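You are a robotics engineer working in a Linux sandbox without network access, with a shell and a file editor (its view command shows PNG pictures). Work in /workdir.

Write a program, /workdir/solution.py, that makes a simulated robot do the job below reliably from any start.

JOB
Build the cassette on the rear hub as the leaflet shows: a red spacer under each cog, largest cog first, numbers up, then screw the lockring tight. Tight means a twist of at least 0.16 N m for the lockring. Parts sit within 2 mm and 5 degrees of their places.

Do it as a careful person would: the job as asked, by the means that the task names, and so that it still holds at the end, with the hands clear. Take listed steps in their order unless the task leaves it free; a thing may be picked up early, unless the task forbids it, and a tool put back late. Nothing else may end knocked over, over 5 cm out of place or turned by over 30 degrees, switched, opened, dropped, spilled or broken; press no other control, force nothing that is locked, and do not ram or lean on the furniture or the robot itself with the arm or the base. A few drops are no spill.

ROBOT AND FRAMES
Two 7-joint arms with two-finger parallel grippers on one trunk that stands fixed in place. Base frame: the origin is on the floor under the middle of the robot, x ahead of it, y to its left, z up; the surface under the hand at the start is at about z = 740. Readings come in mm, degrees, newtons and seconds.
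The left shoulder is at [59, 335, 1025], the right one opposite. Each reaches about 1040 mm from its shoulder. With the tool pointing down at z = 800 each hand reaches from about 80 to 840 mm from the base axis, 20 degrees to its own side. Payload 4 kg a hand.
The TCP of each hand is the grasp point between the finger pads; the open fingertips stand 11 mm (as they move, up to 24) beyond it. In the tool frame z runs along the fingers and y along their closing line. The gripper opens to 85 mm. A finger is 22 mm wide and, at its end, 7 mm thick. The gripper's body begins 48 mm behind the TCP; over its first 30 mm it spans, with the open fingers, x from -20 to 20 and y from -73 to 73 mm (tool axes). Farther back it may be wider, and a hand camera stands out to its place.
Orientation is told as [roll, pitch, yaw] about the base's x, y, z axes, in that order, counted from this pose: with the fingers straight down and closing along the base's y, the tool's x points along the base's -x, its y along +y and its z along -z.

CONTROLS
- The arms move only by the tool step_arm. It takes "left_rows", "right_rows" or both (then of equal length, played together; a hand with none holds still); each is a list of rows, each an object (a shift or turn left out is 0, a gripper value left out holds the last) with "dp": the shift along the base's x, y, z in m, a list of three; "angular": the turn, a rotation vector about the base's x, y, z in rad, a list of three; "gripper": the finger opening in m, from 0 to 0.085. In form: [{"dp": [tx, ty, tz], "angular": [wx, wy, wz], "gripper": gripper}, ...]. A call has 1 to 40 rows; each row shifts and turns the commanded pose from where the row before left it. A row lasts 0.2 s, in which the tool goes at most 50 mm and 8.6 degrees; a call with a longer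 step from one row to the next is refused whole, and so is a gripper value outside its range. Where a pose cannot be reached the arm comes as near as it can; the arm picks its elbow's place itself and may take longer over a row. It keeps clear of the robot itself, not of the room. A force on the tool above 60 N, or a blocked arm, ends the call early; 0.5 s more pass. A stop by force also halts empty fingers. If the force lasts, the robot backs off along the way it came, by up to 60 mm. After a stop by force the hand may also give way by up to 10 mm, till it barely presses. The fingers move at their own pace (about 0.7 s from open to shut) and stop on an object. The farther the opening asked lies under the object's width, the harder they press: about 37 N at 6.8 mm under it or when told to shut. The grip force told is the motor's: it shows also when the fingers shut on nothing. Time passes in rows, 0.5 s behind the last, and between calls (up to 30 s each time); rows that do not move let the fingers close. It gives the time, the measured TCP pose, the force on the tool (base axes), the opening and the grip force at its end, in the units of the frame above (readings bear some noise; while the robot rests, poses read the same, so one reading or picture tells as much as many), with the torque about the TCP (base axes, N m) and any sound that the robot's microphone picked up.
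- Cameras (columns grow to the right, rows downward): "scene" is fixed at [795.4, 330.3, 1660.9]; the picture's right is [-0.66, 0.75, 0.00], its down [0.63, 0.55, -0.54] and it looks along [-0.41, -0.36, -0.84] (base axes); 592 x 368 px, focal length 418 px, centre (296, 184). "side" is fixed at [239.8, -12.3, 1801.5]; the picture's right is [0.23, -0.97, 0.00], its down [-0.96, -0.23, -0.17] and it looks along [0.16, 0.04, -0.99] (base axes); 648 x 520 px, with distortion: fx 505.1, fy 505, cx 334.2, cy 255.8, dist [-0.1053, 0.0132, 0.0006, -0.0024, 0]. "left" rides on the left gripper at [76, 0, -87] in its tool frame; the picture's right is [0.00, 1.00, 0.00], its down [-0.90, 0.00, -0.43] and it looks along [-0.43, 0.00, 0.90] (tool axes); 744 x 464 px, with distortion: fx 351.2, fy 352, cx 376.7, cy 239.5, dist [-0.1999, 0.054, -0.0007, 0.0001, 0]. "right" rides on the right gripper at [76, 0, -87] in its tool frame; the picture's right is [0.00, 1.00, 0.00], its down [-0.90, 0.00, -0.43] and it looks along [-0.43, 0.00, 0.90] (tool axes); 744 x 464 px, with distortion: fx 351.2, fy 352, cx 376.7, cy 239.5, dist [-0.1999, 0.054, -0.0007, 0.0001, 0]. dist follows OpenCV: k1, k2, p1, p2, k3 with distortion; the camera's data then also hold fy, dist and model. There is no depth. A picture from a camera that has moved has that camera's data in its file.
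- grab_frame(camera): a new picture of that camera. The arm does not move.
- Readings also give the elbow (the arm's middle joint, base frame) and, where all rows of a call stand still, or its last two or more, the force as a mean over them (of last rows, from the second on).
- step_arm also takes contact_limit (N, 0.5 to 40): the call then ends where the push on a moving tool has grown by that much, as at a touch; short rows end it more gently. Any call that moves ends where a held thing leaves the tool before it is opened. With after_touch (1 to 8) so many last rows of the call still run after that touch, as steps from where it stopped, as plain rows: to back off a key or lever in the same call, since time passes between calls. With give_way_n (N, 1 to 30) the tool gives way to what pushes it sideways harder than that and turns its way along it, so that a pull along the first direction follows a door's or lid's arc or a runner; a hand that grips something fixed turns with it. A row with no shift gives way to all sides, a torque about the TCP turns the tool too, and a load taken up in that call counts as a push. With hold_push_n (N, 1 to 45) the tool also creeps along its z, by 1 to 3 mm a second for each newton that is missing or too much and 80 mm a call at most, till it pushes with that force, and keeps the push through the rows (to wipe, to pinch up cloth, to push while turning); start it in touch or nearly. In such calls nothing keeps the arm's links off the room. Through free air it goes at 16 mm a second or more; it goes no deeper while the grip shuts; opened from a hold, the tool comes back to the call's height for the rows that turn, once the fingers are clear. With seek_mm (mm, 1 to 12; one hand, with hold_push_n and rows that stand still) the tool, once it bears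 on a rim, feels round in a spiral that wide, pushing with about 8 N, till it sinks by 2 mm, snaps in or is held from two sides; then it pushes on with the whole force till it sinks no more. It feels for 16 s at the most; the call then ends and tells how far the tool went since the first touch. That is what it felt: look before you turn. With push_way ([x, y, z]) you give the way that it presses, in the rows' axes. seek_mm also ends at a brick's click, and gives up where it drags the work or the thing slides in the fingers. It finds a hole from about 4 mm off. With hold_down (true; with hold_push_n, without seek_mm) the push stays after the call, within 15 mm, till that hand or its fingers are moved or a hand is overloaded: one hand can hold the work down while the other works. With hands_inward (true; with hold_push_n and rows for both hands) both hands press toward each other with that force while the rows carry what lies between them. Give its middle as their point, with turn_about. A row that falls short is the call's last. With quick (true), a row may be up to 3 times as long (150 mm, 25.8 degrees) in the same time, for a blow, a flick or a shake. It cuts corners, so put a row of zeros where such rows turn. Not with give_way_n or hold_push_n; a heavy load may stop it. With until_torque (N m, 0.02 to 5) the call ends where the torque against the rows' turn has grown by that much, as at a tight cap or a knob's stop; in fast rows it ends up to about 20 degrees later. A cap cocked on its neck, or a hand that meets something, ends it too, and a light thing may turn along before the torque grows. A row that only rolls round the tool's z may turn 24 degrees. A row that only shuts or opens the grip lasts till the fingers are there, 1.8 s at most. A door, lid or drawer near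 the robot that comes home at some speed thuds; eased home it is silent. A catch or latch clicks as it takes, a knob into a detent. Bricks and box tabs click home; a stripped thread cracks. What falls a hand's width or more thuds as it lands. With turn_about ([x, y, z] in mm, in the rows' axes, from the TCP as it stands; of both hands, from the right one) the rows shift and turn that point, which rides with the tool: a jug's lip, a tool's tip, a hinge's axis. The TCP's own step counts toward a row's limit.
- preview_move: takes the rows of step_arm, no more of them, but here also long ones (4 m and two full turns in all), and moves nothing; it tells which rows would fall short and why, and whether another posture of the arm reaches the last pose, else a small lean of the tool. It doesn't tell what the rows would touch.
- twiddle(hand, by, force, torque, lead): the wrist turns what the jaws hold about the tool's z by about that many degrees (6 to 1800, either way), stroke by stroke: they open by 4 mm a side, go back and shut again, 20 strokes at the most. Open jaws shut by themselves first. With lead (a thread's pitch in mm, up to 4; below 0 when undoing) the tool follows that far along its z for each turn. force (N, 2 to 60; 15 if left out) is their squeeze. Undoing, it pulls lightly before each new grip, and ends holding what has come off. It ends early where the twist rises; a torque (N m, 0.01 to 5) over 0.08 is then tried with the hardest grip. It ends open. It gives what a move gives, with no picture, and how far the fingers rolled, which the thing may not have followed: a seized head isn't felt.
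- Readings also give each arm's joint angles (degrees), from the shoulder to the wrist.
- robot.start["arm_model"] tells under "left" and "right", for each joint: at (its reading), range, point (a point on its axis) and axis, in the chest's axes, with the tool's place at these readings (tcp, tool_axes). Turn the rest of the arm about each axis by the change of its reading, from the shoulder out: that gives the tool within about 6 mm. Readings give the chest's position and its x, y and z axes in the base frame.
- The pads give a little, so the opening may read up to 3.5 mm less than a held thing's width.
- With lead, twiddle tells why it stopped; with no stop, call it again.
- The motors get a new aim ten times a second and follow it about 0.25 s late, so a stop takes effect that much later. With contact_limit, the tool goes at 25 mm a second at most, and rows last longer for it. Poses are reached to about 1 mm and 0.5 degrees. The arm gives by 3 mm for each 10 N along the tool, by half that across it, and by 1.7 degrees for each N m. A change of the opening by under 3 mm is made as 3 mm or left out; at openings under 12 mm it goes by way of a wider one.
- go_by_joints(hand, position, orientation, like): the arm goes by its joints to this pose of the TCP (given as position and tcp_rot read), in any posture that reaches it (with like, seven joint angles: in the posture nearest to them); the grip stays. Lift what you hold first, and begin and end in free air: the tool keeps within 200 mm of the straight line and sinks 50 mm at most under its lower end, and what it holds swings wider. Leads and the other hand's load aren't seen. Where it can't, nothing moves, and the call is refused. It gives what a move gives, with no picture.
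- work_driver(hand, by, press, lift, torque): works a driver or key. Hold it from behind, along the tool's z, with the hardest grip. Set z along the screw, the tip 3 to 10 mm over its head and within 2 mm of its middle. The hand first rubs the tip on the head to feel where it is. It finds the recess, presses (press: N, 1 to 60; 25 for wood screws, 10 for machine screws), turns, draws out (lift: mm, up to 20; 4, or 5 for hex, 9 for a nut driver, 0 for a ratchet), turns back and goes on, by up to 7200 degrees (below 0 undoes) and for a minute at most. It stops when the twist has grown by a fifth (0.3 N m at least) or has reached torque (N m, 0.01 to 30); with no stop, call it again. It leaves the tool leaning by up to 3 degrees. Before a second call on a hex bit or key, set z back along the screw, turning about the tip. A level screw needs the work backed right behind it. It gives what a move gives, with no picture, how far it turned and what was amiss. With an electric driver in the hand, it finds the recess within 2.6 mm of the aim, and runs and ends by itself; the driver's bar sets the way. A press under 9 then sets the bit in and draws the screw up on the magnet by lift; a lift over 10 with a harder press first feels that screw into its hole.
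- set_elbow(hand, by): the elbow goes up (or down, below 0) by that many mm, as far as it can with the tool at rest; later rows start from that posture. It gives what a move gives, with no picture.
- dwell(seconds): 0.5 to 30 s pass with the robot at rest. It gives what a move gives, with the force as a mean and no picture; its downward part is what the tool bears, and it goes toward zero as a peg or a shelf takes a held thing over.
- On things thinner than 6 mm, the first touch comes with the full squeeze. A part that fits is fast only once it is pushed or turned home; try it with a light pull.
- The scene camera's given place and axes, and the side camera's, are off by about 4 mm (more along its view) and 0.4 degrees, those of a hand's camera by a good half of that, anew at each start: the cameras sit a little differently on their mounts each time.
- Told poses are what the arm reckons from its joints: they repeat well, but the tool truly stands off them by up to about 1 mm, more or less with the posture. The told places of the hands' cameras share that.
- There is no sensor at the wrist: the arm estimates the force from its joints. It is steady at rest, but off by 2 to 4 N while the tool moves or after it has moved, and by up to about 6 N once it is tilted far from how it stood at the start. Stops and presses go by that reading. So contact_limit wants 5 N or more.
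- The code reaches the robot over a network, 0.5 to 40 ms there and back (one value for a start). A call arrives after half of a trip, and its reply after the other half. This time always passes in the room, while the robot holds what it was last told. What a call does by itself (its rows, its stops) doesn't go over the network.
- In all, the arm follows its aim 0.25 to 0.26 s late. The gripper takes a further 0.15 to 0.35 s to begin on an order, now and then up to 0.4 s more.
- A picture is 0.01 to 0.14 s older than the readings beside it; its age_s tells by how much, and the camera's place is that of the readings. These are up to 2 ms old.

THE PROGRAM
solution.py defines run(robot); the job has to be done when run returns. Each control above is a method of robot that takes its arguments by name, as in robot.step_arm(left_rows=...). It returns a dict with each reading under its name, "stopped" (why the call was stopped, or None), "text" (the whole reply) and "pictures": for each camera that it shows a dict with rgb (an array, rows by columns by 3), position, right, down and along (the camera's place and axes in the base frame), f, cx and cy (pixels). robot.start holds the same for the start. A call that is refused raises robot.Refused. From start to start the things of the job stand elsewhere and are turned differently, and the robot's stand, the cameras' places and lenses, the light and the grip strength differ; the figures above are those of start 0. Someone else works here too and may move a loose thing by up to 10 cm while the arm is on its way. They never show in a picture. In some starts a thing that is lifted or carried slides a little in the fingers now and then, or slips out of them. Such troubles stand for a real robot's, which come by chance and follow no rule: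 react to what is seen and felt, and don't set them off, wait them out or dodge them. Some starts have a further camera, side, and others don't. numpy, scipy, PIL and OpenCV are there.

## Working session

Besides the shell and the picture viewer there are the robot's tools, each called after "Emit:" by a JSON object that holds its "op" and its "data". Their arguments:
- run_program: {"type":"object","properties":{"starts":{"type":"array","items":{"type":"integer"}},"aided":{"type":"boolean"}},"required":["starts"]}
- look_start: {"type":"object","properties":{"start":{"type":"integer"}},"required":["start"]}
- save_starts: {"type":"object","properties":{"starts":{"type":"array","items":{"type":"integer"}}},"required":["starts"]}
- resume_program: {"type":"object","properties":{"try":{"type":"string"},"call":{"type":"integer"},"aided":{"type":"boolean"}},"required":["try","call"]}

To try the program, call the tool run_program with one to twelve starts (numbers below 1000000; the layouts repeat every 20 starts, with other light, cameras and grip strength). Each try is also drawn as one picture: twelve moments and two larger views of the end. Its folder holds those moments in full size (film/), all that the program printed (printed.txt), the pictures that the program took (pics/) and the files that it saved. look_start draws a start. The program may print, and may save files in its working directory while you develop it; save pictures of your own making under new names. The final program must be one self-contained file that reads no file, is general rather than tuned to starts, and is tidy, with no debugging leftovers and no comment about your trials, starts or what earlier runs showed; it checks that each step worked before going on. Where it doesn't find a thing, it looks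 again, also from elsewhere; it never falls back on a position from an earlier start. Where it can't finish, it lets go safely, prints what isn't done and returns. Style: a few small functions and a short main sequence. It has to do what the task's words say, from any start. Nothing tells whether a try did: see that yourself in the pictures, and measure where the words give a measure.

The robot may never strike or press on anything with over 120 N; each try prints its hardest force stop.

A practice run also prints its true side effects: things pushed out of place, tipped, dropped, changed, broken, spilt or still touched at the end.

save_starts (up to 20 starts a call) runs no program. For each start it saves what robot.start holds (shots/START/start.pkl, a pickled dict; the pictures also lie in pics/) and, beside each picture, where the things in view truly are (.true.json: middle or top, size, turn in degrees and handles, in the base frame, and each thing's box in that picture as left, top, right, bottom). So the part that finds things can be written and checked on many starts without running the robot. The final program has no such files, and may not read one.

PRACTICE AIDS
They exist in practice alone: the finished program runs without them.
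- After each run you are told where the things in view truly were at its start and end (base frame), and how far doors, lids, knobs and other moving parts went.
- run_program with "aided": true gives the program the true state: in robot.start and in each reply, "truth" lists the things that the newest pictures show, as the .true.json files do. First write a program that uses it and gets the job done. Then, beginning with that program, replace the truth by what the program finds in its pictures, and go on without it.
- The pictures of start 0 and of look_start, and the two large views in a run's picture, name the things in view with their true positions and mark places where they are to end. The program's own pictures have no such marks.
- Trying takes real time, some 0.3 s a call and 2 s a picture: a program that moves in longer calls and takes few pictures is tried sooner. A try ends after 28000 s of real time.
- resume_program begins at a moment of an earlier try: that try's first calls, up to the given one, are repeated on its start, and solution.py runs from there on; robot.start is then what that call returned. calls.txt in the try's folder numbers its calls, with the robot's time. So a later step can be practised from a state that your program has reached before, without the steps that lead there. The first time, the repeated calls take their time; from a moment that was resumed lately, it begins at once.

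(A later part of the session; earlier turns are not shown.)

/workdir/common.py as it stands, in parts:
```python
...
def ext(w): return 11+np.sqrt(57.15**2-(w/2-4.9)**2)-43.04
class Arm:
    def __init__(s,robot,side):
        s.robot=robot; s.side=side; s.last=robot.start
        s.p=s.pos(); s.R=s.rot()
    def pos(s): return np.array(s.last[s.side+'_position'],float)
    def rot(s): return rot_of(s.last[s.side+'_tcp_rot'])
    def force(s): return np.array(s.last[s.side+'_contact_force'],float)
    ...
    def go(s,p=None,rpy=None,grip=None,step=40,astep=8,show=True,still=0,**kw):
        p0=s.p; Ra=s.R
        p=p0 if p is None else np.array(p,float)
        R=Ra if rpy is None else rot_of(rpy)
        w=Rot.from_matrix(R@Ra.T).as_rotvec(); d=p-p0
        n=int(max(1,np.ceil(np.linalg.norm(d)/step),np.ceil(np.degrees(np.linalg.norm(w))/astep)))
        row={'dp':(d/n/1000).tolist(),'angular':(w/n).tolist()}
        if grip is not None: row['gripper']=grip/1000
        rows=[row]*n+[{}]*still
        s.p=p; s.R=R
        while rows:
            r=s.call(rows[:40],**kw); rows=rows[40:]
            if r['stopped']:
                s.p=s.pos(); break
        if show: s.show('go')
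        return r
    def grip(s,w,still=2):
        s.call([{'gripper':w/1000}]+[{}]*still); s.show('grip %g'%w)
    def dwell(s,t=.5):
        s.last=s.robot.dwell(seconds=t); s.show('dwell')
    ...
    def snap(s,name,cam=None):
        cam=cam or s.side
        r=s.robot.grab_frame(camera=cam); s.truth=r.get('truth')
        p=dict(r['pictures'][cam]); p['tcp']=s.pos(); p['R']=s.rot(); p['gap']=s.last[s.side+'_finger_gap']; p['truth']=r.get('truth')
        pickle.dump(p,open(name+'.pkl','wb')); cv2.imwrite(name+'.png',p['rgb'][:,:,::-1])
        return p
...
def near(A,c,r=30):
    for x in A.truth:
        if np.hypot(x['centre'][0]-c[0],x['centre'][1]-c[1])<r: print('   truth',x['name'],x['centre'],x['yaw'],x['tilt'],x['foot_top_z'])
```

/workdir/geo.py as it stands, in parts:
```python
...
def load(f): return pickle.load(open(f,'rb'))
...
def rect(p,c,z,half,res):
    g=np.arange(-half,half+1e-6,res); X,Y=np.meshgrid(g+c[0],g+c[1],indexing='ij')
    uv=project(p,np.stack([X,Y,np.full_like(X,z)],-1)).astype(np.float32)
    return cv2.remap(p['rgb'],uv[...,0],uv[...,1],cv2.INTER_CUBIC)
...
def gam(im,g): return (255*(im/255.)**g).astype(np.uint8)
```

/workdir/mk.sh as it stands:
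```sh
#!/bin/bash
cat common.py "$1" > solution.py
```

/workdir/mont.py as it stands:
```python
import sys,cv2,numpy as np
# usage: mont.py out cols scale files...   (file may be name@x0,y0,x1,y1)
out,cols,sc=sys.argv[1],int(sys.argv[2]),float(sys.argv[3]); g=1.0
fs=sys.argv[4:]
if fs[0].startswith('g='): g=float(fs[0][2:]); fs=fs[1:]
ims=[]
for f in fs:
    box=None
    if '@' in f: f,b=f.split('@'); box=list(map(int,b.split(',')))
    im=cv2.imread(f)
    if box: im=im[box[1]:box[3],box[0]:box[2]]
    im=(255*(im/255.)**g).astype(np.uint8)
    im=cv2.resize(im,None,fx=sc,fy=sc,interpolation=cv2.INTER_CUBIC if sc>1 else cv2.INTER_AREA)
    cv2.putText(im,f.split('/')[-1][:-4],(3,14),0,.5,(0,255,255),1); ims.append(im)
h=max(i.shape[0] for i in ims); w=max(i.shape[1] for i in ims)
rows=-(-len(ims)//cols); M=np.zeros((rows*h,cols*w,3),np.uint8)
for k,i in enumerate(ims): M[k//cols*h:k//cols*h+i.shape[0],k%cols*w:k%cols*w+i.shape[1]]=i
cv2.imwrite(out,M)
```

```bash
cd /workdir && grep -E '^(T |centre|go |   truth)' runs/014_start0/printed.txt | cut -c1-260
```

```text
go l t 4.6 p [458.4, 197.1, 774.6] err [0.4, -0.9, -0.4] rot [0.0, 0.1, 0.1] F [-3.1, -0.4, -0.3] T [0.01, -0.38, 0.01] gap 75.2 0.1 stop None
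T False [5.26e+02 1.00e-01] [ 5.263e+02 -3.000e-01] [ 5.266e+02 -3.000e-01] -0.4 [-0.2 -1.2  1.2] [0.0, 0.1, 0.1]
T False [524.4  -0.6] [524.8  -0.8] [524.7  -0.9] -0.3 [-2.2 -0.8  0.8] [0.0, 0.1, 0.1]
T False [526.4   1.8] [526.4   2. ] [526.8   2.1] -1.0 [-0.4 -0.7  0.6] [0.0, 0.1, 0.1]
T False [525.9   1.3] [525.8   1.4] [526.2   1.3] -0.9 [-2.  -0.1  0.5] [0.0, 0.1, 0.1]
T False [525.7   1.8] [525.1   0.9] [525.5   2.2] -0.6 [-2.   0.9  0.8] [0.0, 0.1, 0.1]
T False [526.4  -0.6] [526.4  -1.6] [526.4  -1.5] -0.1 [-1.8  0.9 -0.8] [0.0, 0.1, 0.1]
T False [ 5.265e+02 -5.000e-01] [ 5.267e+02 -3.000e-01] [ 5.265e+02 -3.000e-01] -0.5 [-1.3 -0.2  0.2] [0.0, 0.1, 0.1]
T False [ 5.262e+02 -1.000e-01] [ 5.266e+02 -4.000e-01] [ 5.266e+02 -2.000e-01] -0.4 [-1.   1.   0.4] [0.0, 0.1, 0.1]
T False [526.5   0.8] [526.8   1. ] [527.   1.] -0.7 [-0.9 -0.2  4.5] [0.1, 0.1, 0.1]
T False [5.251e+02 5.000e-01] [5.247e+02 5.000e-01] [5.247e+02 2.000e-01] -0.5 [-1.  -0.7  1.4] [0.0, 0.1, 0.1]
T False [ 5.244e+02 -3.000e-01] [5.247e+02 2.000e-01] [5.25e+02 1.00e-01] -0.4 [-2.9 -0.1  0.6] [0.0, 0.1, 0.1]
T True [526.    1.1] [525.8   1.1] [525.7   0.7] -4.3 [-1.8 -0.4 -0.6] [0.0, 0.1, 0.1]
T False [5.259e+02 4.000e-01] [525.6   0.9] [5.264e+02 1.000e-01] -0.2 [-0.9 -1.   3.2] [0.0, -0.1, 0.1]
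T False [526.9   2. ] [527.6   1.6] [526.7   2.4] -1.0 [-1.9  0.6  0. ] [0.0, 0.1, 0.1]
T False [526.1   1.1] [526.7   0.9] [526.7   0.6] -0.7 [-2.  -0.3  1. ] [0.0, 0.1, 0.1]
T True [5.261e+02 4.000e-01] [525.1   0.8] [5.258e+02 5.000e-01] -3.9 [-1.6 -0.3 -0.5] [0.0, 0.1, 0.1]
T False [524.7   1.3] [524.9   1.7] [524.9   1.7] -1.2 [0.2 0.5 0. ] [0.0, 0.1, 0.1]
T True [5.257e+02 2.000e-01] [5.26e+02 3.00e-01] [5.258e+02 3.000e-01] -3.5 [-0.2  0.6 -1.5] [0.0, 0.1, 0.1]
T False [525.6   1.7] [526.    1.5] [525.9   1.3] -0.8 [-3.3  0.2  0.4] [0.0, 0.1, 0.1]
T False [5.267e+02 3.000e-01] [5.272e+02 4.000e-01] [5.268e+02 3.000e-01] -0.4 [-1.5 -0.9  1.8] [0.0, 0.1, 0.1]
T True [5.258e+02 2.000e-01] [ 5.26e+02 -1.00e-01] [5.255e+02 4.000e-01] -4.1 [-0.5 -0.1 -1.2] [0.0, 0.1, 0.1]
T True [5.258e+02 3.000e-01] [5.256e+02 4.000e-01] [5.257e+02 3.000e-01] -4.5 [-1.8 -1.3  0.4] [0.0, 0.1, 0.1]
T False [525.3   1.7] [525.9   1.8] [525.8   1.7] -1.1 [-1.6 -0.6  3.7] [-0.1, 0.1, 0.1]
T True [524.9   1. ] [525.2   0.9] [525.2   0.9] -4.5 [-1.4  1.1 -1.4] [0.0, 0.1, 0.1]
T False [524.5   1.6] [524.5   1.6] [524.7   1.4] -1.1 [-1.3 -0.5 -0.4] [0.0, 0.1, 0.1]
T False [526.3   0. ] [ 5.26e+02 -1.00e-01] [ 5.263e+02 -4.000e-01] -0.6 [0.7 0.2 0.1] [0.0, 0.1, 0.1]
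T False [ 5.266e+02 -4.000e-01] [526.5  -1. ] [ 5.259e+02 -5.000e-01] -0.4 [-2.8 -0.3 -0.5] [0.0, 0.1, 0.1]
T True [ 5.252e+02 -2.000e-01] [5.256e+02 3.000e-01] [5.255e+02 3.000e-01] -3.8 [-1.7  0.7  2. ] [0.0, 0.1, 0.1]
T True [525.5   1.5] [525.7   1.4] [525.9   0.9] -4.0 [-1.3 -1.3  0.5] [0.0, 0.1, 0.1]
T False [ 5.249e+02 -5.000e-01] [525.  -0.] [ 5.253e+02 -5.000e-01] -0.5 [-1.7 -0.4 -0.1] [0.0, 0.1, 0.1]
T False [ 5.254e+02 -1.000e-01] [525.2  -0. ] [525.   -0.7] -0.6 [-0.9 -1.1 -0.1] [0.0, 0.1, 0.1]
T True [524.5   0.9] [525.2   0.9] [525.4   1.1] -4.0 [-0.5 -2.2  0.7] [0.0, 0.1, 0.1]
T True [525.1   1.1] [525.3   1. ] [525.2   0.8] -4.0 [-2.5  2.1 -1.1] [0.0, 0.1, 0.1]
T False [524.8   1.8] [524.9   1.6] [525.3   1.6] -1.0 [-2.3 -0.1  1.4] [0.0, 0.1, 0.1]
T False [ 5.252e+02 -3.000e-01] [5.25e+02 1.00e-01] [ 5.248e+02 -2.000e-01] -0.4 [-2.3 -0.6 -0.5] [0.0, 0.1, 0.1]
T False [525.9   1.8] [526.    2.4] [526.2   2.1] -1.0 [-2.   0.7  4.6] [-0.1, 0.1, 0.1]
T False [525.4   1.9] [526.3   2.2] [525.9   1.8] -1.0 [-3.1  0.3 -0.2] [0.0, 0.1, 0.1]
T True [5.256e+02 5.000e-01] [5.254e+02 5.000e-01] [525.4   0.7] -4.2 [-1.6 -0.4 -0.3] [0.0, 0.1, 0.1]
T False [525.9   2. ] [525.5   2.3] [525.7   2.4] -1.4 [-1.4 -0.4 -0.1] [0.0, 0.1, 0.1]
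T False [526.8   0.6] [526.9   0.8] [5.27e+02 4.00e-01] -0.9 [-1.7 -0.9  0.6] [0.0, 0.1, 0.1]
T False [526.3   0.7] [526.8   0.7] [526.4   1.1] -1.7 [-2.8  0.7  0.4] [0.0, 0.1, 0.1]
T False [525.7   1.4] [526.2   1.2] [525.9   1.6] -1.2 [-1.8  2.1  2.6] [-0.1, 0.0, 0.1]
T True [525.4   1.3] [525.4   1. ] [525.4   1.1] -3.8 [-1.5 -0.4  1.3] [0.0, 0.1, 0.1]
T False [526.1   1.8] [526.    1.6] [526.4   1.3] -1.4 [-0.3  1.1  0.7] [0.0, 0.1, 0.1]
T False [524.6   1.3] [524.9   1.7] [525.    1.4] -1.4 [-1.3  0.7 -0.1] [0.0, 0.1, 0.1]
T False [526.7   1.9] [526.6   1.9] [526.8   1.8] -1.3 [-2.9 -0.3  1. ] [0.0, 0.1, 0.1]
T False [524.3   1.6] [524.5   1.1] [524.6   1.4] -1.5 [-1.4 -1.   2.6] [0.0, -0.1, 0.1]
T False [526.9   1.9] [526.6   2.2] [527.    2.1] -1.3 [-2.   0.7  3.4] [0.0, 0.1, 0.1]
T False [524.7   1.9] [525.1   1.3] [524.6   2. ] -1.4 [-1.6  0.2 -0.7] [0.0, 0.1, 0.1]
T False [526.6   1.5] [526.6   1.6] [526.7   1.3] -1.4 [-1.   0.2 -0.1] [0.0, 0.1, 0.1]
centre [525.54166667   0.66666667]
go l t 237.5 p [525.9, 0.7, 865.7] err [0.4, 0.0, -36.7] rot [-0.1, 0.1, 2.0] F [-1.6, -2.8, 7.3] T [0.28, -0.35, -0.13] gap 64.8 33.7 stop None
   truth fifteen-tooth cog [525.0, 0.0, 853.0] -88.0 1 [852.0, 855.0]
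go l t 252.9 p [526.0, 0.9, 865.3] err [0.0, 0.0, 0.0] rot [0.1, 0.0, 1.2] F [-1.5, 0.0, 1.3] T [0.08, -0.2, -0.09] gap 64.8 33.8 stop stopped in row 3 (left hand): it sank and bears again, or is held from two sides; the commanded pose is now the measured one
   truth fifteen-tooth cog [525.0, 0.0, 853.0] -89.0 1 [852.0, 855.0]
go l t 263.2 p [525.7, 0.4, 864.9] err [0.0, 0.0, 0.0] rot [0.8, -0.4, 1.8] F [0.7, 0.8, 0.3] T [-0.16, 0.14, 0.1] gap 64.8 33.6 stop stopped in row 3 (left hand): it sank and bears again, or is held from two sides; the commanded pose is now the measured one
   truth fifteen-tooth cog [525.0, 0.0, 853.0] -88.0 1 [852.0, 855.0]
go l t 273.1 p [525.9, 0.4, 865.0] err [0.0, 0.0, 0.0] rot [1.4, -0.4, 2.0] F [-2.0, 0.6, 1.3] T [0.06, -0.3, 0.05] gap 64.8 33.7 stop stopped in row 3 (left hand): it sank and bears again, or is held from two sides; the commanded pose is now the measured one
   truth fifteen-tooth cog [525.0, 0.0, 853.0] -88.0 0 [852.0, 854.0]
go l t 290.6 p [526.1, 0.7, 864.7] err [0.0, 0.0, 0.0] rot [1.6, -0.7, 1.3] F [-2.2, -1.3, 0.7] T [0.25, -0.37, 0.03] gap 64.8 33.4 stop stopped in row 3 (left hand): it sank and bears again, or is held from two sides; the commanded pose is now the measured on
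   truth fifteen-tooth cog [525.0, 1.0, 853.0] -89.0 0 [852.0, 854.0]
go l t 306.6 p [525.4, 0.3, 864.7] err [0.0, 0.0, 0.0] rot [1.8, -0.8, 1.9] F [-0.8, 0.5, 1.8] T [0.01, -0.18, -0.09] gap 64.8 34.0 stop stopped in row 3 (left hand): it sank and bears again, or is held from two sides; the commanded pose is now the measured on
   truth fifteen-tooth cog [525.0, 1.0, 853.0] -88.0 0 [852.0, 854.0]
go l t 329.4 p [525.6, 0.6, 899.9] err [0.1, -0.1, -2.5] rot [1.5, -1.3, 11.7] F [3.0, 1.0, 8.0] T [0.29, -0.31, -0.12] gap 64.8 33.5 stop None
   truth fifteen-tooth cog [525.0, 1.0, 889.0] -79.0 1 [888.0, 891.0]
go l t 350.6 p [519.7, -1.1, 899.3] err [-2.0, -1.7, -0.7] rot [1.4, -0.9, 30.1] F [-0.3, -0.6, 5.9] T [0.33, -0.3, -0.18] gap 64.8 34.3 stop None
   truth fifteen-tooth cog [519.0, -1.0, 889.0] -60.0 4 [885.0, 892.0]
```

```bash
cd /workdir && cat > e13.py <<'EOF'
def run(robot):
    L=Arm(robot,'left')
    Rr=Arm(robot,'right'); Rr.go([380,-330,1100],[0,0,0])
    C=np.array([650,0.])
    L.go([600,60,960],[0,0,90],grip=85)
    L.go([*C,940],[0,0,90],still=2); L.snap('l_0')
    L.go([*C,830],still=2); L.snap('l_1')
    L.go([*C,795],still=2); L.snap('l_2')
    L.go([650,-25,795],still=2); L.snap('l_3')
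    L.go([650,25,795],still=2); L.snap('l_4')
    L.go([650,0,810],grip=0,still=6); L.snap('l_5')
    L.go([650+15,0,800],still=2)
    L.go([650+15,0,770],step=1,contact_limit=5); L.dwell(); L.snap('l_6')
    L.go([650+15,0,810],still=2)
    L.go([650+35,0,810],still=2)
    L.go([650+35,0,760],step=1,contact_limit=5); L.dwell(); L.snap('l_7')
    L.go([650+35,0,830],still=2)
EOF
./mk.sh e13.py
```

```text
(no output)
```

Emit:
{"op": "run_program", "data": {"starts": [0], "aided": true}}

```text
start 0: the program ran to its end; ended at 37 s after 25 calls; force stops 0; side effects: none; picture: runs/015_start0/film.png
truly, at the start (base frame, mm): cassette spacer middle [374.0, 207.0, 755.0], turned -90.0 degrees; twenty-one-tooth cog middle [570.0, 186.0, 761.0], turned -90.0 degrees; cassette spacer middle [374.0, 138.0, 755.0], turned -90.0 degrees; nineteen-tooth cog middle [635.0, 90.0, 761.0], turned -90.0 degrees; cassette spacer middle [374.0, 69.0, 755.0], turned -90.0 degrees; seventeen-tooth cog middle [635.0, -88.0, 761.0], turned -90.0 degrees; cassette spacer middle [374.0, 0.0, 755.0], turned -90.0 degrees; sixteen-tooth cog middle [568.0, -190.0, 761.0], turned -90.0 degrees; cassette spacer middle [374.0, -69.0, 755.0], turned -90.0 degrees; fifteen-tooth cog middle [458.0, 198.0, 761.0], turned -90.0 degrees; cassette spacer middle [374.0, -138.0, 755.0], turned -90.0 degrees; fourteen-tooth cog middle [462.0, 103.0, 761.0], turned -90.0 degrees; cassette spacer middle [374.0, -207.0, 755.0], turned -90.0 degrees; thirteen-tooth cog middle [462.0, -103.0, 761.0], turned -90.0 degrees; cassette spacer middle [442.0, 0.0, 755.0], turned -90.0 degrees; twelve-tooth cog middle [458.0, -198.0, 761.0], turned -90.0 degrees
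truly, at the end (base frame, mm): cassette spacer middle [374.0, 207.0, 755.0], turned -90.0 degrees; twenty-one-tooth cog middle [570.0, 186.0, 761.0], turned -90.0 degrees; cassette spacer middle [374.0, 138.0, 755.0], turned -90.0 degrees; nineteen-tooth cog middle [635.0, 90.0, 761.0], turned -90.0 degrees; cassette spacer middle [374.0, 69.0, 755.0], turned -90.0 degrees; seventeen-tooth cog middle [635.0, -88.0, 761.0], turned -90.0 degrees; cassette spacer middle [374.0, 0.0, 755.0], turned -90.0 degrees; sixteen-tooth cog middle [568.0, -190.0, 761.0], turned -90.0 degrees; cassette spacer middle [374.0, -69.0, 755.0], turned -90.0 degrees; fifteen-tooth cog middle [458.0, 198.0, 761.0], turned -90.0 degrees; cassette spacer middle [374.0, -138.0, 755.0], turned -90.0 degrees; fourteen-tooth cog middle [462.0, 103.0, 761.0], turned -90.0 degrees; cassette spacer middle [374.0, -207.0, 755.0], turned -90.0 degrees; thirteen-tooth cog middle [462.0, -103.0, 761.0], turned -90.0 degrees; cassette spacer middle [442.0, 0.0, 755.0], turned -90.0 degrees; twelve-tooth cog middle [458.0, -198.0, 761.0], turned -90.0 degrees
0.1 stop None
go l t 4.5 p [599.2, 59.4, 959.4] err [-0.8, -0.6, -0.6] rot [0.1, -0.4, 90.1] F [-3.8, -1.0, -1.4] T [0.13, -0.3, -0.16] gap 85.2 0.0 stop None
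go l t 6.1 p [649.9, -1.0, 939.9] err [-0.1, -1.0, -0.1] rot [0.0, -0.3, 89.9] F [-1.8, 0.5, -0.4] T [-0.01, -0.25, -0.26] gap 85.2 0.1 stop None
go l t 7.7 p [650.2, -0.1, 829.1] err [0.2, -0.1, -0.9] rot [0.0, -0.2, 90.0] F [-0.7, 1.2, -0.4] T [-0.19, -0.15, 0.09] gap 85.2 0.0 stop None
go l t 8.8 p [650.0, -0.5, 794.9] err [0.0, -0.5, -0.1] rot [0.0, -0.2, 90.0] F [-1.8, 0.6, 0.4] T [-0.15, -0.23, -0.09] gap 85.2 0.1 stop None
go l t 10.0 p [649.4, -25.3, 794.7] err [-0.6, -0.3, -0.3] rot [0.0, -0.3, 90.0] F [-2.3, 1.4, 1.6] T [-0.2, -0.44, -0.05] gap 85.2 0.1 stop None
go l t 11.4 p [649.8, 24.6, 794.6] err [-0.2, -0.4, -0.4] rot [0.0, -0.2, 90.0] F [-2.7, -0.8, 0.2] T [0.32, -0.45, 0.0] gap 85.2 0.1 stop None
go l t 13.4 p [649.6, -0.8, 809.5] err [-0.4, -0.8, -0.5] rot [0.2, -0.1, 89.9] F [1.1, -1.2, -1.9] T [0.21, 0.12, -0.05] gap 0.0 29.2 stop None
go l t 14.6 p [665.6, 0.1, 799.4] err [0.6, 0.1, -0.6] rot [0.2, -0.2, 89.9] F [-1.3, 0.0, -1.6] T [-0.08, -0.29, -0.16] gap 0.0 29.8 stop None
go l t 20.1 p [666.3, -0.4, 777.6] err [0.0, 0.0, 0.0] rot [0.0, -0.1, 89.9] F [0.9, -0.9, -1.0] T [0.24, -0.21, -0.05] gap 0.0 29.7 stop stopped in row 25 (left hand): the force on the tool changed by as much as was asked; the commanded pose now lies on the row's line, as far along as the tool got
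dwell l t 21.2 p [666.0, -0.7, 778.5] err [-0.3, -0.3, 0.9] rot [-0.1, -0.2, 89.9] F [-0.1, 0.6, 0.1] T [0.16, -0.41, -0.09] gap 0.0 29.9 stop None
go l t 22.3 p [663.7, 0.2, 811.4] err [-1.3, 0.2, 1.4] rot [0.0, -0.1, 89.9] F [-1.1, -0.7, -0.9] T [0.33, -0.37, -0.01] gap 0.0 29.6 stop None
go l t 23.5 p [683.4, -0.2, 810.4] err [-1.6, -0.2, 0.4] rot [0.0, -0.1, 89.9] F [-0.4, 0.7, -0.8] T [0.28, -0.22, -0.16] gap 0.0 28.9 stop None
go l t 34.2 p [683.7, -0.1, 767.4] err [0.0, 0.0, 0.0] rot [0.1, -0.1, 89.9] F [-1.9, -1.7, 0.0] T [0.48, -0.42, 0.02] gap 0.0 29.7 stop stopped in row 8 (left hand): the force on the tool changed by as much as was asked; the commanded pose now lies on the row's line, as far along as the tool got
dwell l t 35.2 p [683.9, -0.2, 767.4] err [0.2, -0.1, 0.0] rot [0.0, -0.1, 89.9] F [-1.6, -2.0, -0.6] T [0.48, -0.41, 0.02] gap 0.0 29.7 stop None
go l t 36.6 p [684.8, -0.6, 830.1] err [-0.2, -0.6, 0.1] rot [0.0, -0.1, 89.9] F [-1.9, -1.0, -0.6] T [0.41, -0.43, -0.15] gap 0.0 30.4 stop None
```

```bash
cd /workdir && python mont.py v/a.png 2 1 g=0.6 runs/015_start0/l_0.png runs/015_start0/l_1.png runs/015_start0/l_2.png runs/015_start0/l_3.png runs/015_start0/l_4.png runs/015_start0/l_6.png
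```

```text
(no output)
```

View /workdir/v/a.png

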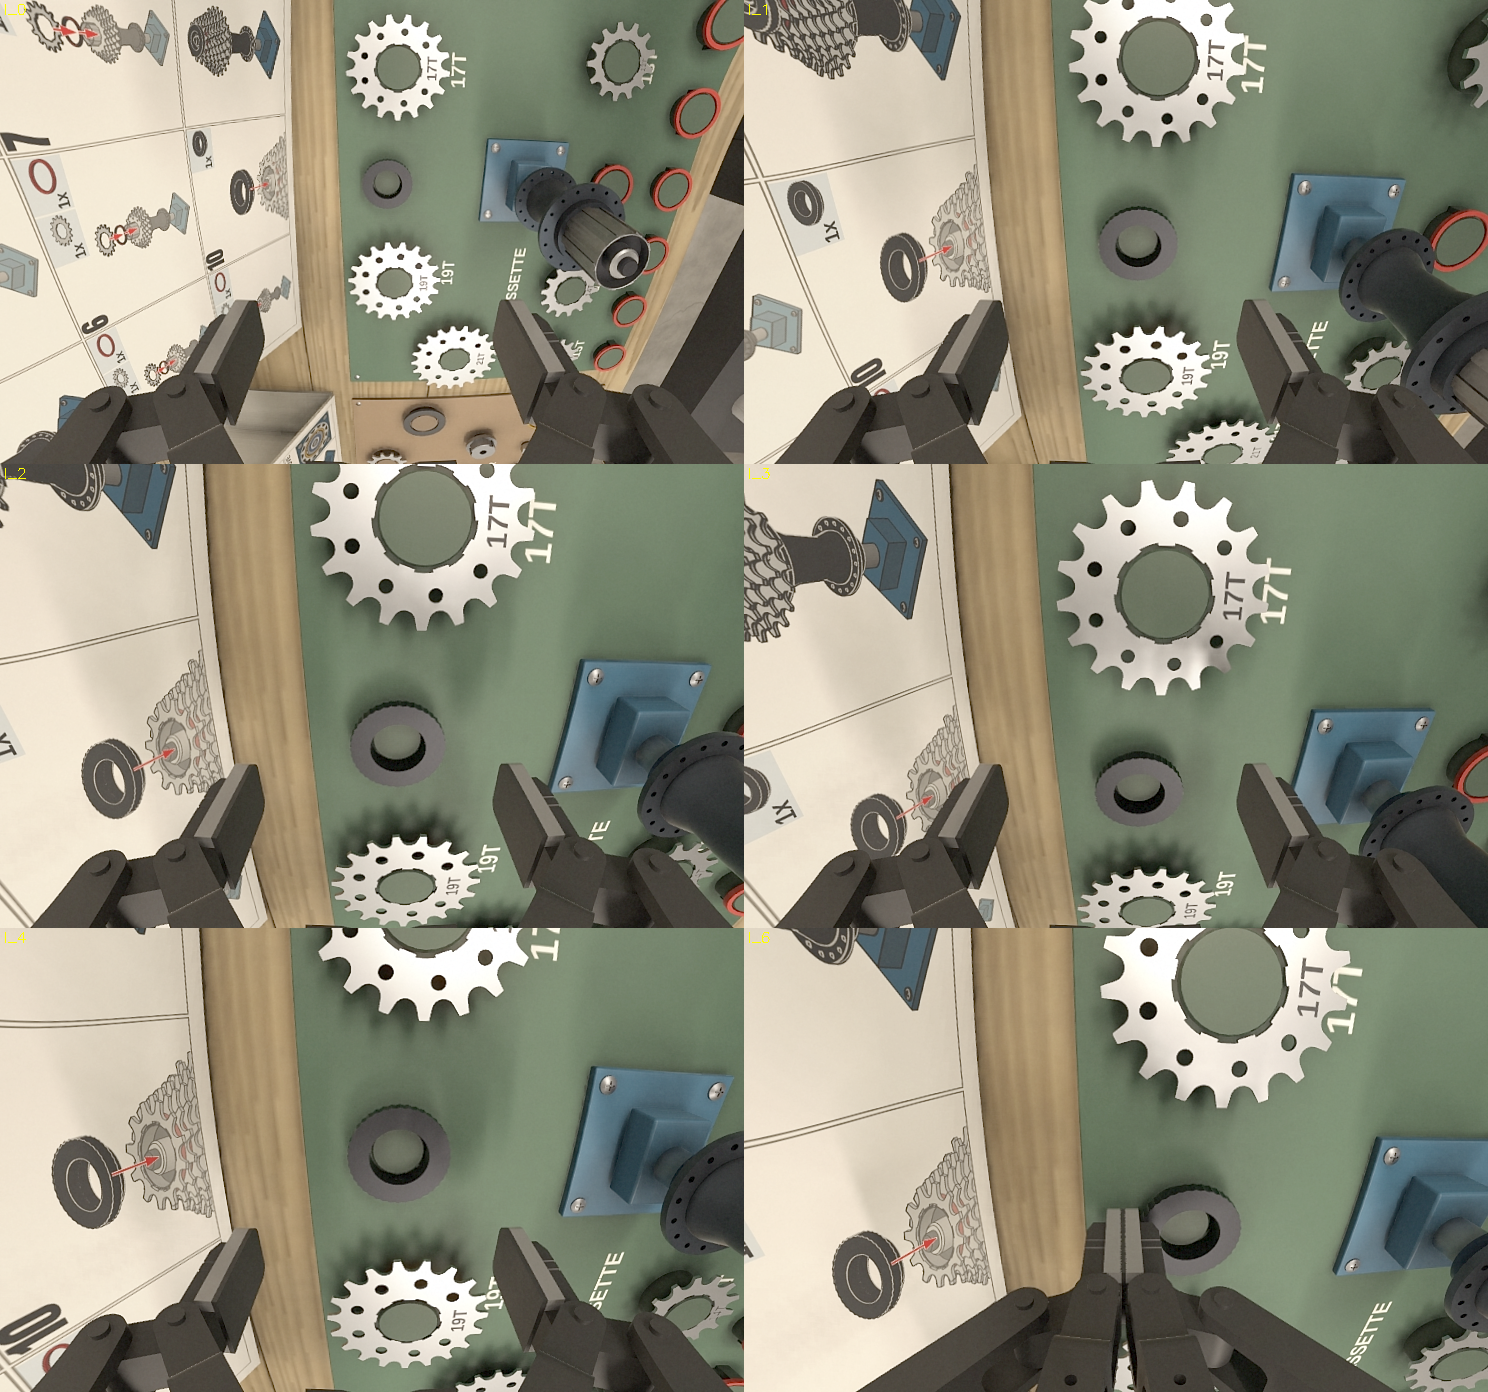

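```bash
cd /workdir && cat > t1.py <<'EOF'
from geo import *
ims=[]
for n in ('l_1','l_2','l_3','l_4'):
    p=load('runs/015_start0/%s.pkl'%n)
    im=gam(rect(p,(647,0),755,30,.15),.5).copy()
    for k in range(-25,26,5):
        c=int((k+30)/.15); cv2.line(im,(c,195),(c,205),(255,255,0),1); cv2.line(im,(195,c),(205,c),(255,255,0),1)
    ims.append(im)
cv2.imwrite('v/a.png',np.hstack(ims)[:,:,::-1])
EOF
python t1.py
```

```text
(no output)
```

View /workdir/v/a.png

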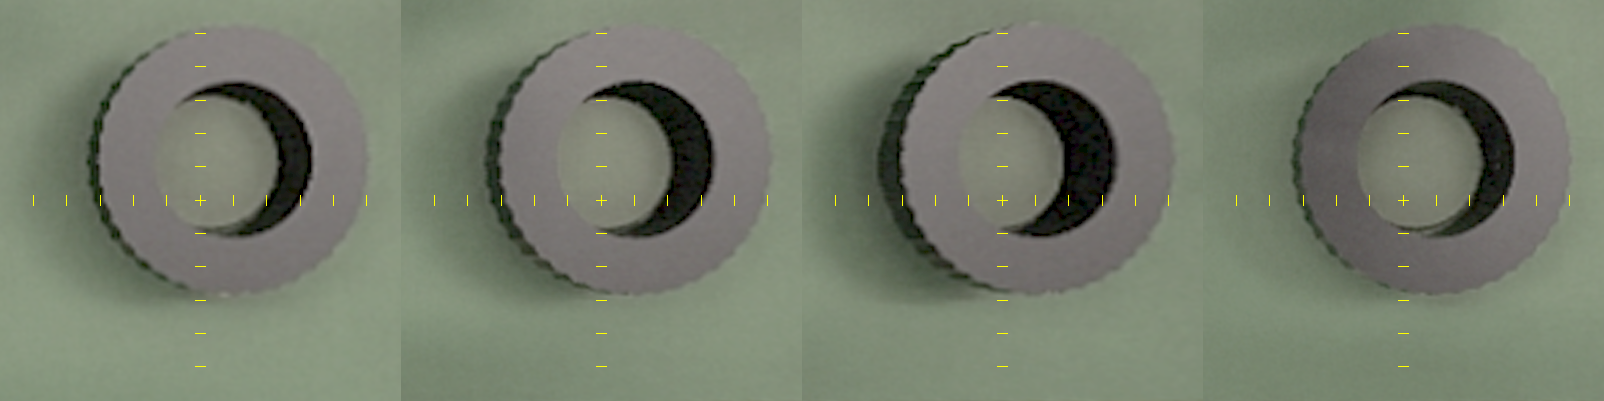

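```bash
cd /workdir && python - <<'EOF'
s=open('common.py').read()
s=s.replace("""                s.p=s.pos(); break""","""                s.p=s.pos()
                if 'measured' in r['stopped']: s.R=s.rot()
                break""")
open('common.py','w').write(s)
EOF
cat > e14.py <<'EOF'
H=np.array([525.5,0.6])
def spacer(L,C,k):
    e=ext(41)
    L.go([*C,930],[0,0,0],grip=52,show=False)
    L.go([*C,790],show=False)
    L.go([*C,753+e],still=1,step=8,show=False)
    L.grip(30); off=np.array([L.pos()[0]-C[0],0]); h=L.pos()[2]-754
    L.go([*C,800],step=10,show=False)
    L.go([*C,900+h],show=False)
    L.go([*(H+off),900+h],show=False)
    L.go([*(H+off),891+h],still=2,show=False); L.snap('s%d_a'%k)
    L.go([*(H+off),850+4.8*k+h],step=2,contact_limit=6); print('spacer',k,'bottom',L.pos()[2]-h)
    L.grip(50); L.go([*H,935],still=1,show=False); L.snap('s%d_b'%k); near(L,H)
def cog(L,C,D,k):
    e=ext(min(D,85))
    if D>85:
        L.go([C[0]+27,C[1],930],[0,0,0],grip=85,show=False)
        L.go([C[0]+27,C[1],780],show=False)
        L.go([C[0]+27,C[1],757+e],step=6,still=1,show=False)
        L.go([C[0]+21,C[1],757+e],step=2,show=False)
        L.go([C[0]+3,C[1],749+e],step=2,still=1)
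        L.go(L.pos()+[.5,0,0],step=4,still=2); off=np.array([L.pos()[0]-C[0]+.5,0])
    else:
        L.go([*C,930],[0,0,0],grip=min(85,D+10),show=False)
        L.go([*C,790],show=False)
        L.go([*C,758+e],step=6,still=1,show=False); L.grip(D-11); off=np.array([L.pos()[0]-C[0],0])
    h=L.pos()[2]-760
    L.go(L.p+[0,0,15],step=5,show=False)
    L.go([*L.p[:2],902+h],show=False)
    L.go([*(H+off),902+h],show=False)
    L.go([*(H+off),891+h],still=2,step=5); L.snap('c%d_a'%k)
    seat=855+4.8*k
    L.go([*(H+off),min(seat-3,884)+h],step=1,contact_limit=5); print('cog',k,'bottom',L.pos()[2]-h)
    if L.pos()[2]-h>886:
        L.snap('c%d_b'%k)
        L.go(hold_push_n=8,seek_mm=2,still=2); print('cog',k,'bottom after seek',L.pos()[2]-h, L.last['text'][-300:]); L.p=L.pos(); L.R=L.rot()
        L.snap('c%d_c'%k); near(L,H)
    if D>85: L.go(L.p+[16,0,0],step=1.5)
    else: L.grip(min(85,D+10))
    L.go([*L.p[:2],935],show=False); L.go([*H,935],[0,0,0],still=1,show=False); L.snap('c%d_d'%k); near(L,H)
def run(robot):
    L=Arm(robot,'left'); Rr=Arm(robot,'right')
    SP=[(442,0),(374,0),(374,69),(374,-69),(374,138),(374,-138),(374,-207),(374,207)]
    SP=[(442,0),(374,0),(374,-69),(374,-138),(374,69),(374,138),(374,-207),(374,207)]
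    CG=[((570,186),89),((635,90),81),((635,-88),73),((568,-190),69),((458,198),65),((462,103),61),((462,-103),57),((458,-198),53)]
    home={'left':[400,300,1000],'right':[400,-300,1000]}
    cur=[L]; Rr.go(home['right'],[0,0,0])
    def arm(y):
        A=L if y>=0 else Rr
        if A is not cur[0]: cur[0].go(home[cur[0].side],[0,0,0],show=False); cur[0]=A
        return A
    for k in range(8):
        spacer(arm(SP[k][1]),np.array(SP[k],float),k)
        cog(arm(CG[k][0][1]),np.array(CG[k][0],float),CG[k][1],k)
    arm(1); L.go([*H,960],[0,0,0],still=1); L.snap('end'); near(L,H)
EOF
./mk.sh e14.py
```

```text
(no output)
```

Emit:
{"op": "run_program", "data": {"starts": [0], "aided": true}}

```text
start 0: the program ran to its end; ended at 354 s after 239 calls; force stops 0; side effects: none; picture: runs/016_start0/film.png
truly, at the start (base frame, mm): cassette spacer middle [374.0, 207.0, 755.0], turned -90.0 degrees; twenty-one-tooth cog middle [570.0, 186.0, 761.0], turned -90.0 degrees; cassette spacer middle [374.0, 138.0, 755.0], turned -90.0 degrees; nineteen-tooth cog middle [635.0, 90.0, 761.0], turned -90.0 degrees; cassette spacer middle [374.0, 69.0, 755.0], turned -90.0 degrees; seventeen-tooth cog middle [635.0, -88.0, 761.0], turned -90.0 degrees; cassette spacer middle [374.0, 0.0, 755.0], turned -90.0 degrees; sixteen-tooth cog middle [568.0, -190.0, 761.0], turned -90.0 degrees; cassette spacer middle [374.0, -69.0, 755.0], turned -90.0 degrees; fifteen-tooth cog middle [458.0, 198.0, 761.0], turned -90.0 degrees; cassette spacer middle [374.0, -138.0, 755.0], turned -90.0 degrees; fourteen-tooth cog middle [462.0, 103.0, 761.0], turned -90.0 degrees; cassette spacer middle [374.0, -207.0, 755.0], turned -90.0 degrees; thirteen-tooth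 cog middle [462.0, -103.0, 761.0], turned -90.0 degrees; cassette spacer middle [442.0, 0.0, 755.0], turned -90.0 degrees; twelve-tooth cog middle [458.0, -198.0, 761.0], turned -90.0 degrees
truly, at the end (base frame, mm): cassette spacer middle [525.0, 0.0, 883.0], turned -94.0 degrees; twenty-one-tooth cog middle [525.0, 0.0, 856.0], turned -90.0 degrees; cassette spacer middle [525.0, 0.0, 874.0], turned -89.0 degrees; nineteen-tooth cog middle [643.0, 67.0, 759.0], turned -90.0 degrees; cassette spacer middle [525.0, 0.0, 869.0], turned -89.0 degrees; seventeen-tooth cog middle [525.0, 0.0, 863.0], turned -90.0 degrees; cassette spacer middle [525.0, 0.0, 858.0], turned -90.0 degrees; sixteen-tooth cog middle [525.0, 1.0, 867.0], turned -90.0 degrees; cassette spacer middle [525.0, 0.0, 861.0], turned -90.0 degrees; fifteen-tooth cog middle [525.0, 0.0, 872.0], turned -90.0 degrees; cassette spacer middle [525.0, 0.0, 865.0], turned -90.0 degrees; fourteen-tooth cog middle [525.0, 1.0, 876.0], turned -89.0 degrees; cassette spacer middle [525.0, 0.0, 878.0], turned -85.0 degrees; thirteen-tooth cog middle [525.0, 0.0, 880.0], turned -89.0 degrees; cassette spacer middle [525.0, 0.0, 853.0], turned -90.0 degrees; twelve-tooth cog middle [525.0, 0.0, 885.0], turned -89.0 degrees
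 cassette spacer [525.0, 0.0, 853.0] -90.0 0 [852.0, 855.0]
   truth twelve-tooth cog [525.0, 0.0, 885.0] -89.0 0 [884.0, 886.0]
grip 63 r t 347.5 p [525.2, 0.0, 902.7] err [-0.1, 0.0, 0.1] rot [0.4, -0.6, 0.9] F [-0.6, -0.3, -2.2] T [0.22, -0.01, 0.04] gap 63.6 0.1 stop None
   truth cassette spacer [525.0, 0.0, 883.0] -94.0 0 [881.0, 884.0]
   truth twenty-one-tooth cog [525.0, 0.0, 856.0] -90.0 0 [855.0, 857.0]
   truth cassette spacer [525.0, 0.0, 874.0] -89.0 0 [872.0, 875.0]
   truth cassette spacer [525.0, 0.0, 869.0] -89.0 0 [868.0, 871.0]
   truth seventeen-tooth cog [525.0, 0.0, 863.0] -90.0 0 [862.0, 864.0]
   truth cassette spacer [525.0, 0.0, 858.0] -90.0 0 [856.0, 859.0]
   truth sixteen-tooth cog [525.0, 1.0, 867.0] -90.0 0 [866.0, 868.0]
   truth cassette spacer [525.0, 0.0, 861.0] -90.0 0 [859.0, 862.0]
   truth fifteen-tooth cog [525.0, 0.0, 872.0] -90.0 0 [871.0, 872.0]
   truth cassette spacer [525.0, 0.0, 865.0] -90.0 0 [864.0, 866.0]
   truth fourteen-tooth cog [525.0, 1.0, 876.0] -89.0 0 [875.0, 877.0]
   truth cassette spacer [525.0, 0.0, 878.0] -85.0 0 [877.0, 880.0]
   truth thirteen-tooth cog [525.0, 0.0, 880.0] -89.0 0 [879.0, 881.0]
   truth cassette spacer [525.0, 0.0, 853.0] -90.0 0 [852.0, 855.0]
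   truth twelve-tooth cog [525.0, 0.0, 885.0] -89.0 0 [884.0, 886.0]
go l t 354.2 p [525.8, -0.2, 960.1] err [0.3, -0.8, 0.1] rot [0.2, 0.2, 0.0] F [-1.7, -1.3, -0.6] T [0.38, -0.38, -0.2] gap 50.4 0.0 stop None
   truth cassette spacer [525.0, 0.0, 883.0] -94.0 0 [881.0, 884.0]
   truth twenty-one-tooth cog [525.0, 0.0, 856.0] -90.0 0 [855.0, 857.0]
   truth cassette spacer [525.0, 0.0, 874.0] -89.0 0 [872.0, 875.0]
   truth cassette spacer [525.0, 0.0, 869.0] -89.0 0 [868.0, 871.0]
   truth seventeen-tooth cog [525.0, 0.0, 863.0] -90.0 0 [862.0, 864.0]
   truth cassette spacer [525.0, 0.0, 858.0] -90.0 0 [856.0, 859.0]
   truth sixteen-tooth cog [525.0, 1.0, 867.0] -90.0 0 [866.0, 868.0]
   truth cassette spacer [525.0, 0.0, 861.0] -90.0 0 [859.0, 862.0]
   truth fifteen-tooth cog [525.0, 0.0, 872.0] -90.0 0 [871.0, 872.0]
   truth cassette spacer [525.0, 0.0, 865.0] -90.0 0 [864.0, 866.0]
   truth fourteen-tooth cog [525.0, 1.0, 876.0] -89.0 0 [875.0, 877.0]
   truth cassette spacer [525.0, 0.0, 878.0] -85.0 0 [877.0, 880.0]
   truth thirteen-tooth cog [525.0, 0.0, 880.0] -89.0 0 [879.0, 881.0]
   truth cassette spacer [525.0, 0.0, 853.0] -90.0 0 [852.0, 855.0]
   truth twelve-tooth cog [525.0, 0.0, 885.0] -89.0 0 [884.0, 886.0]
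```

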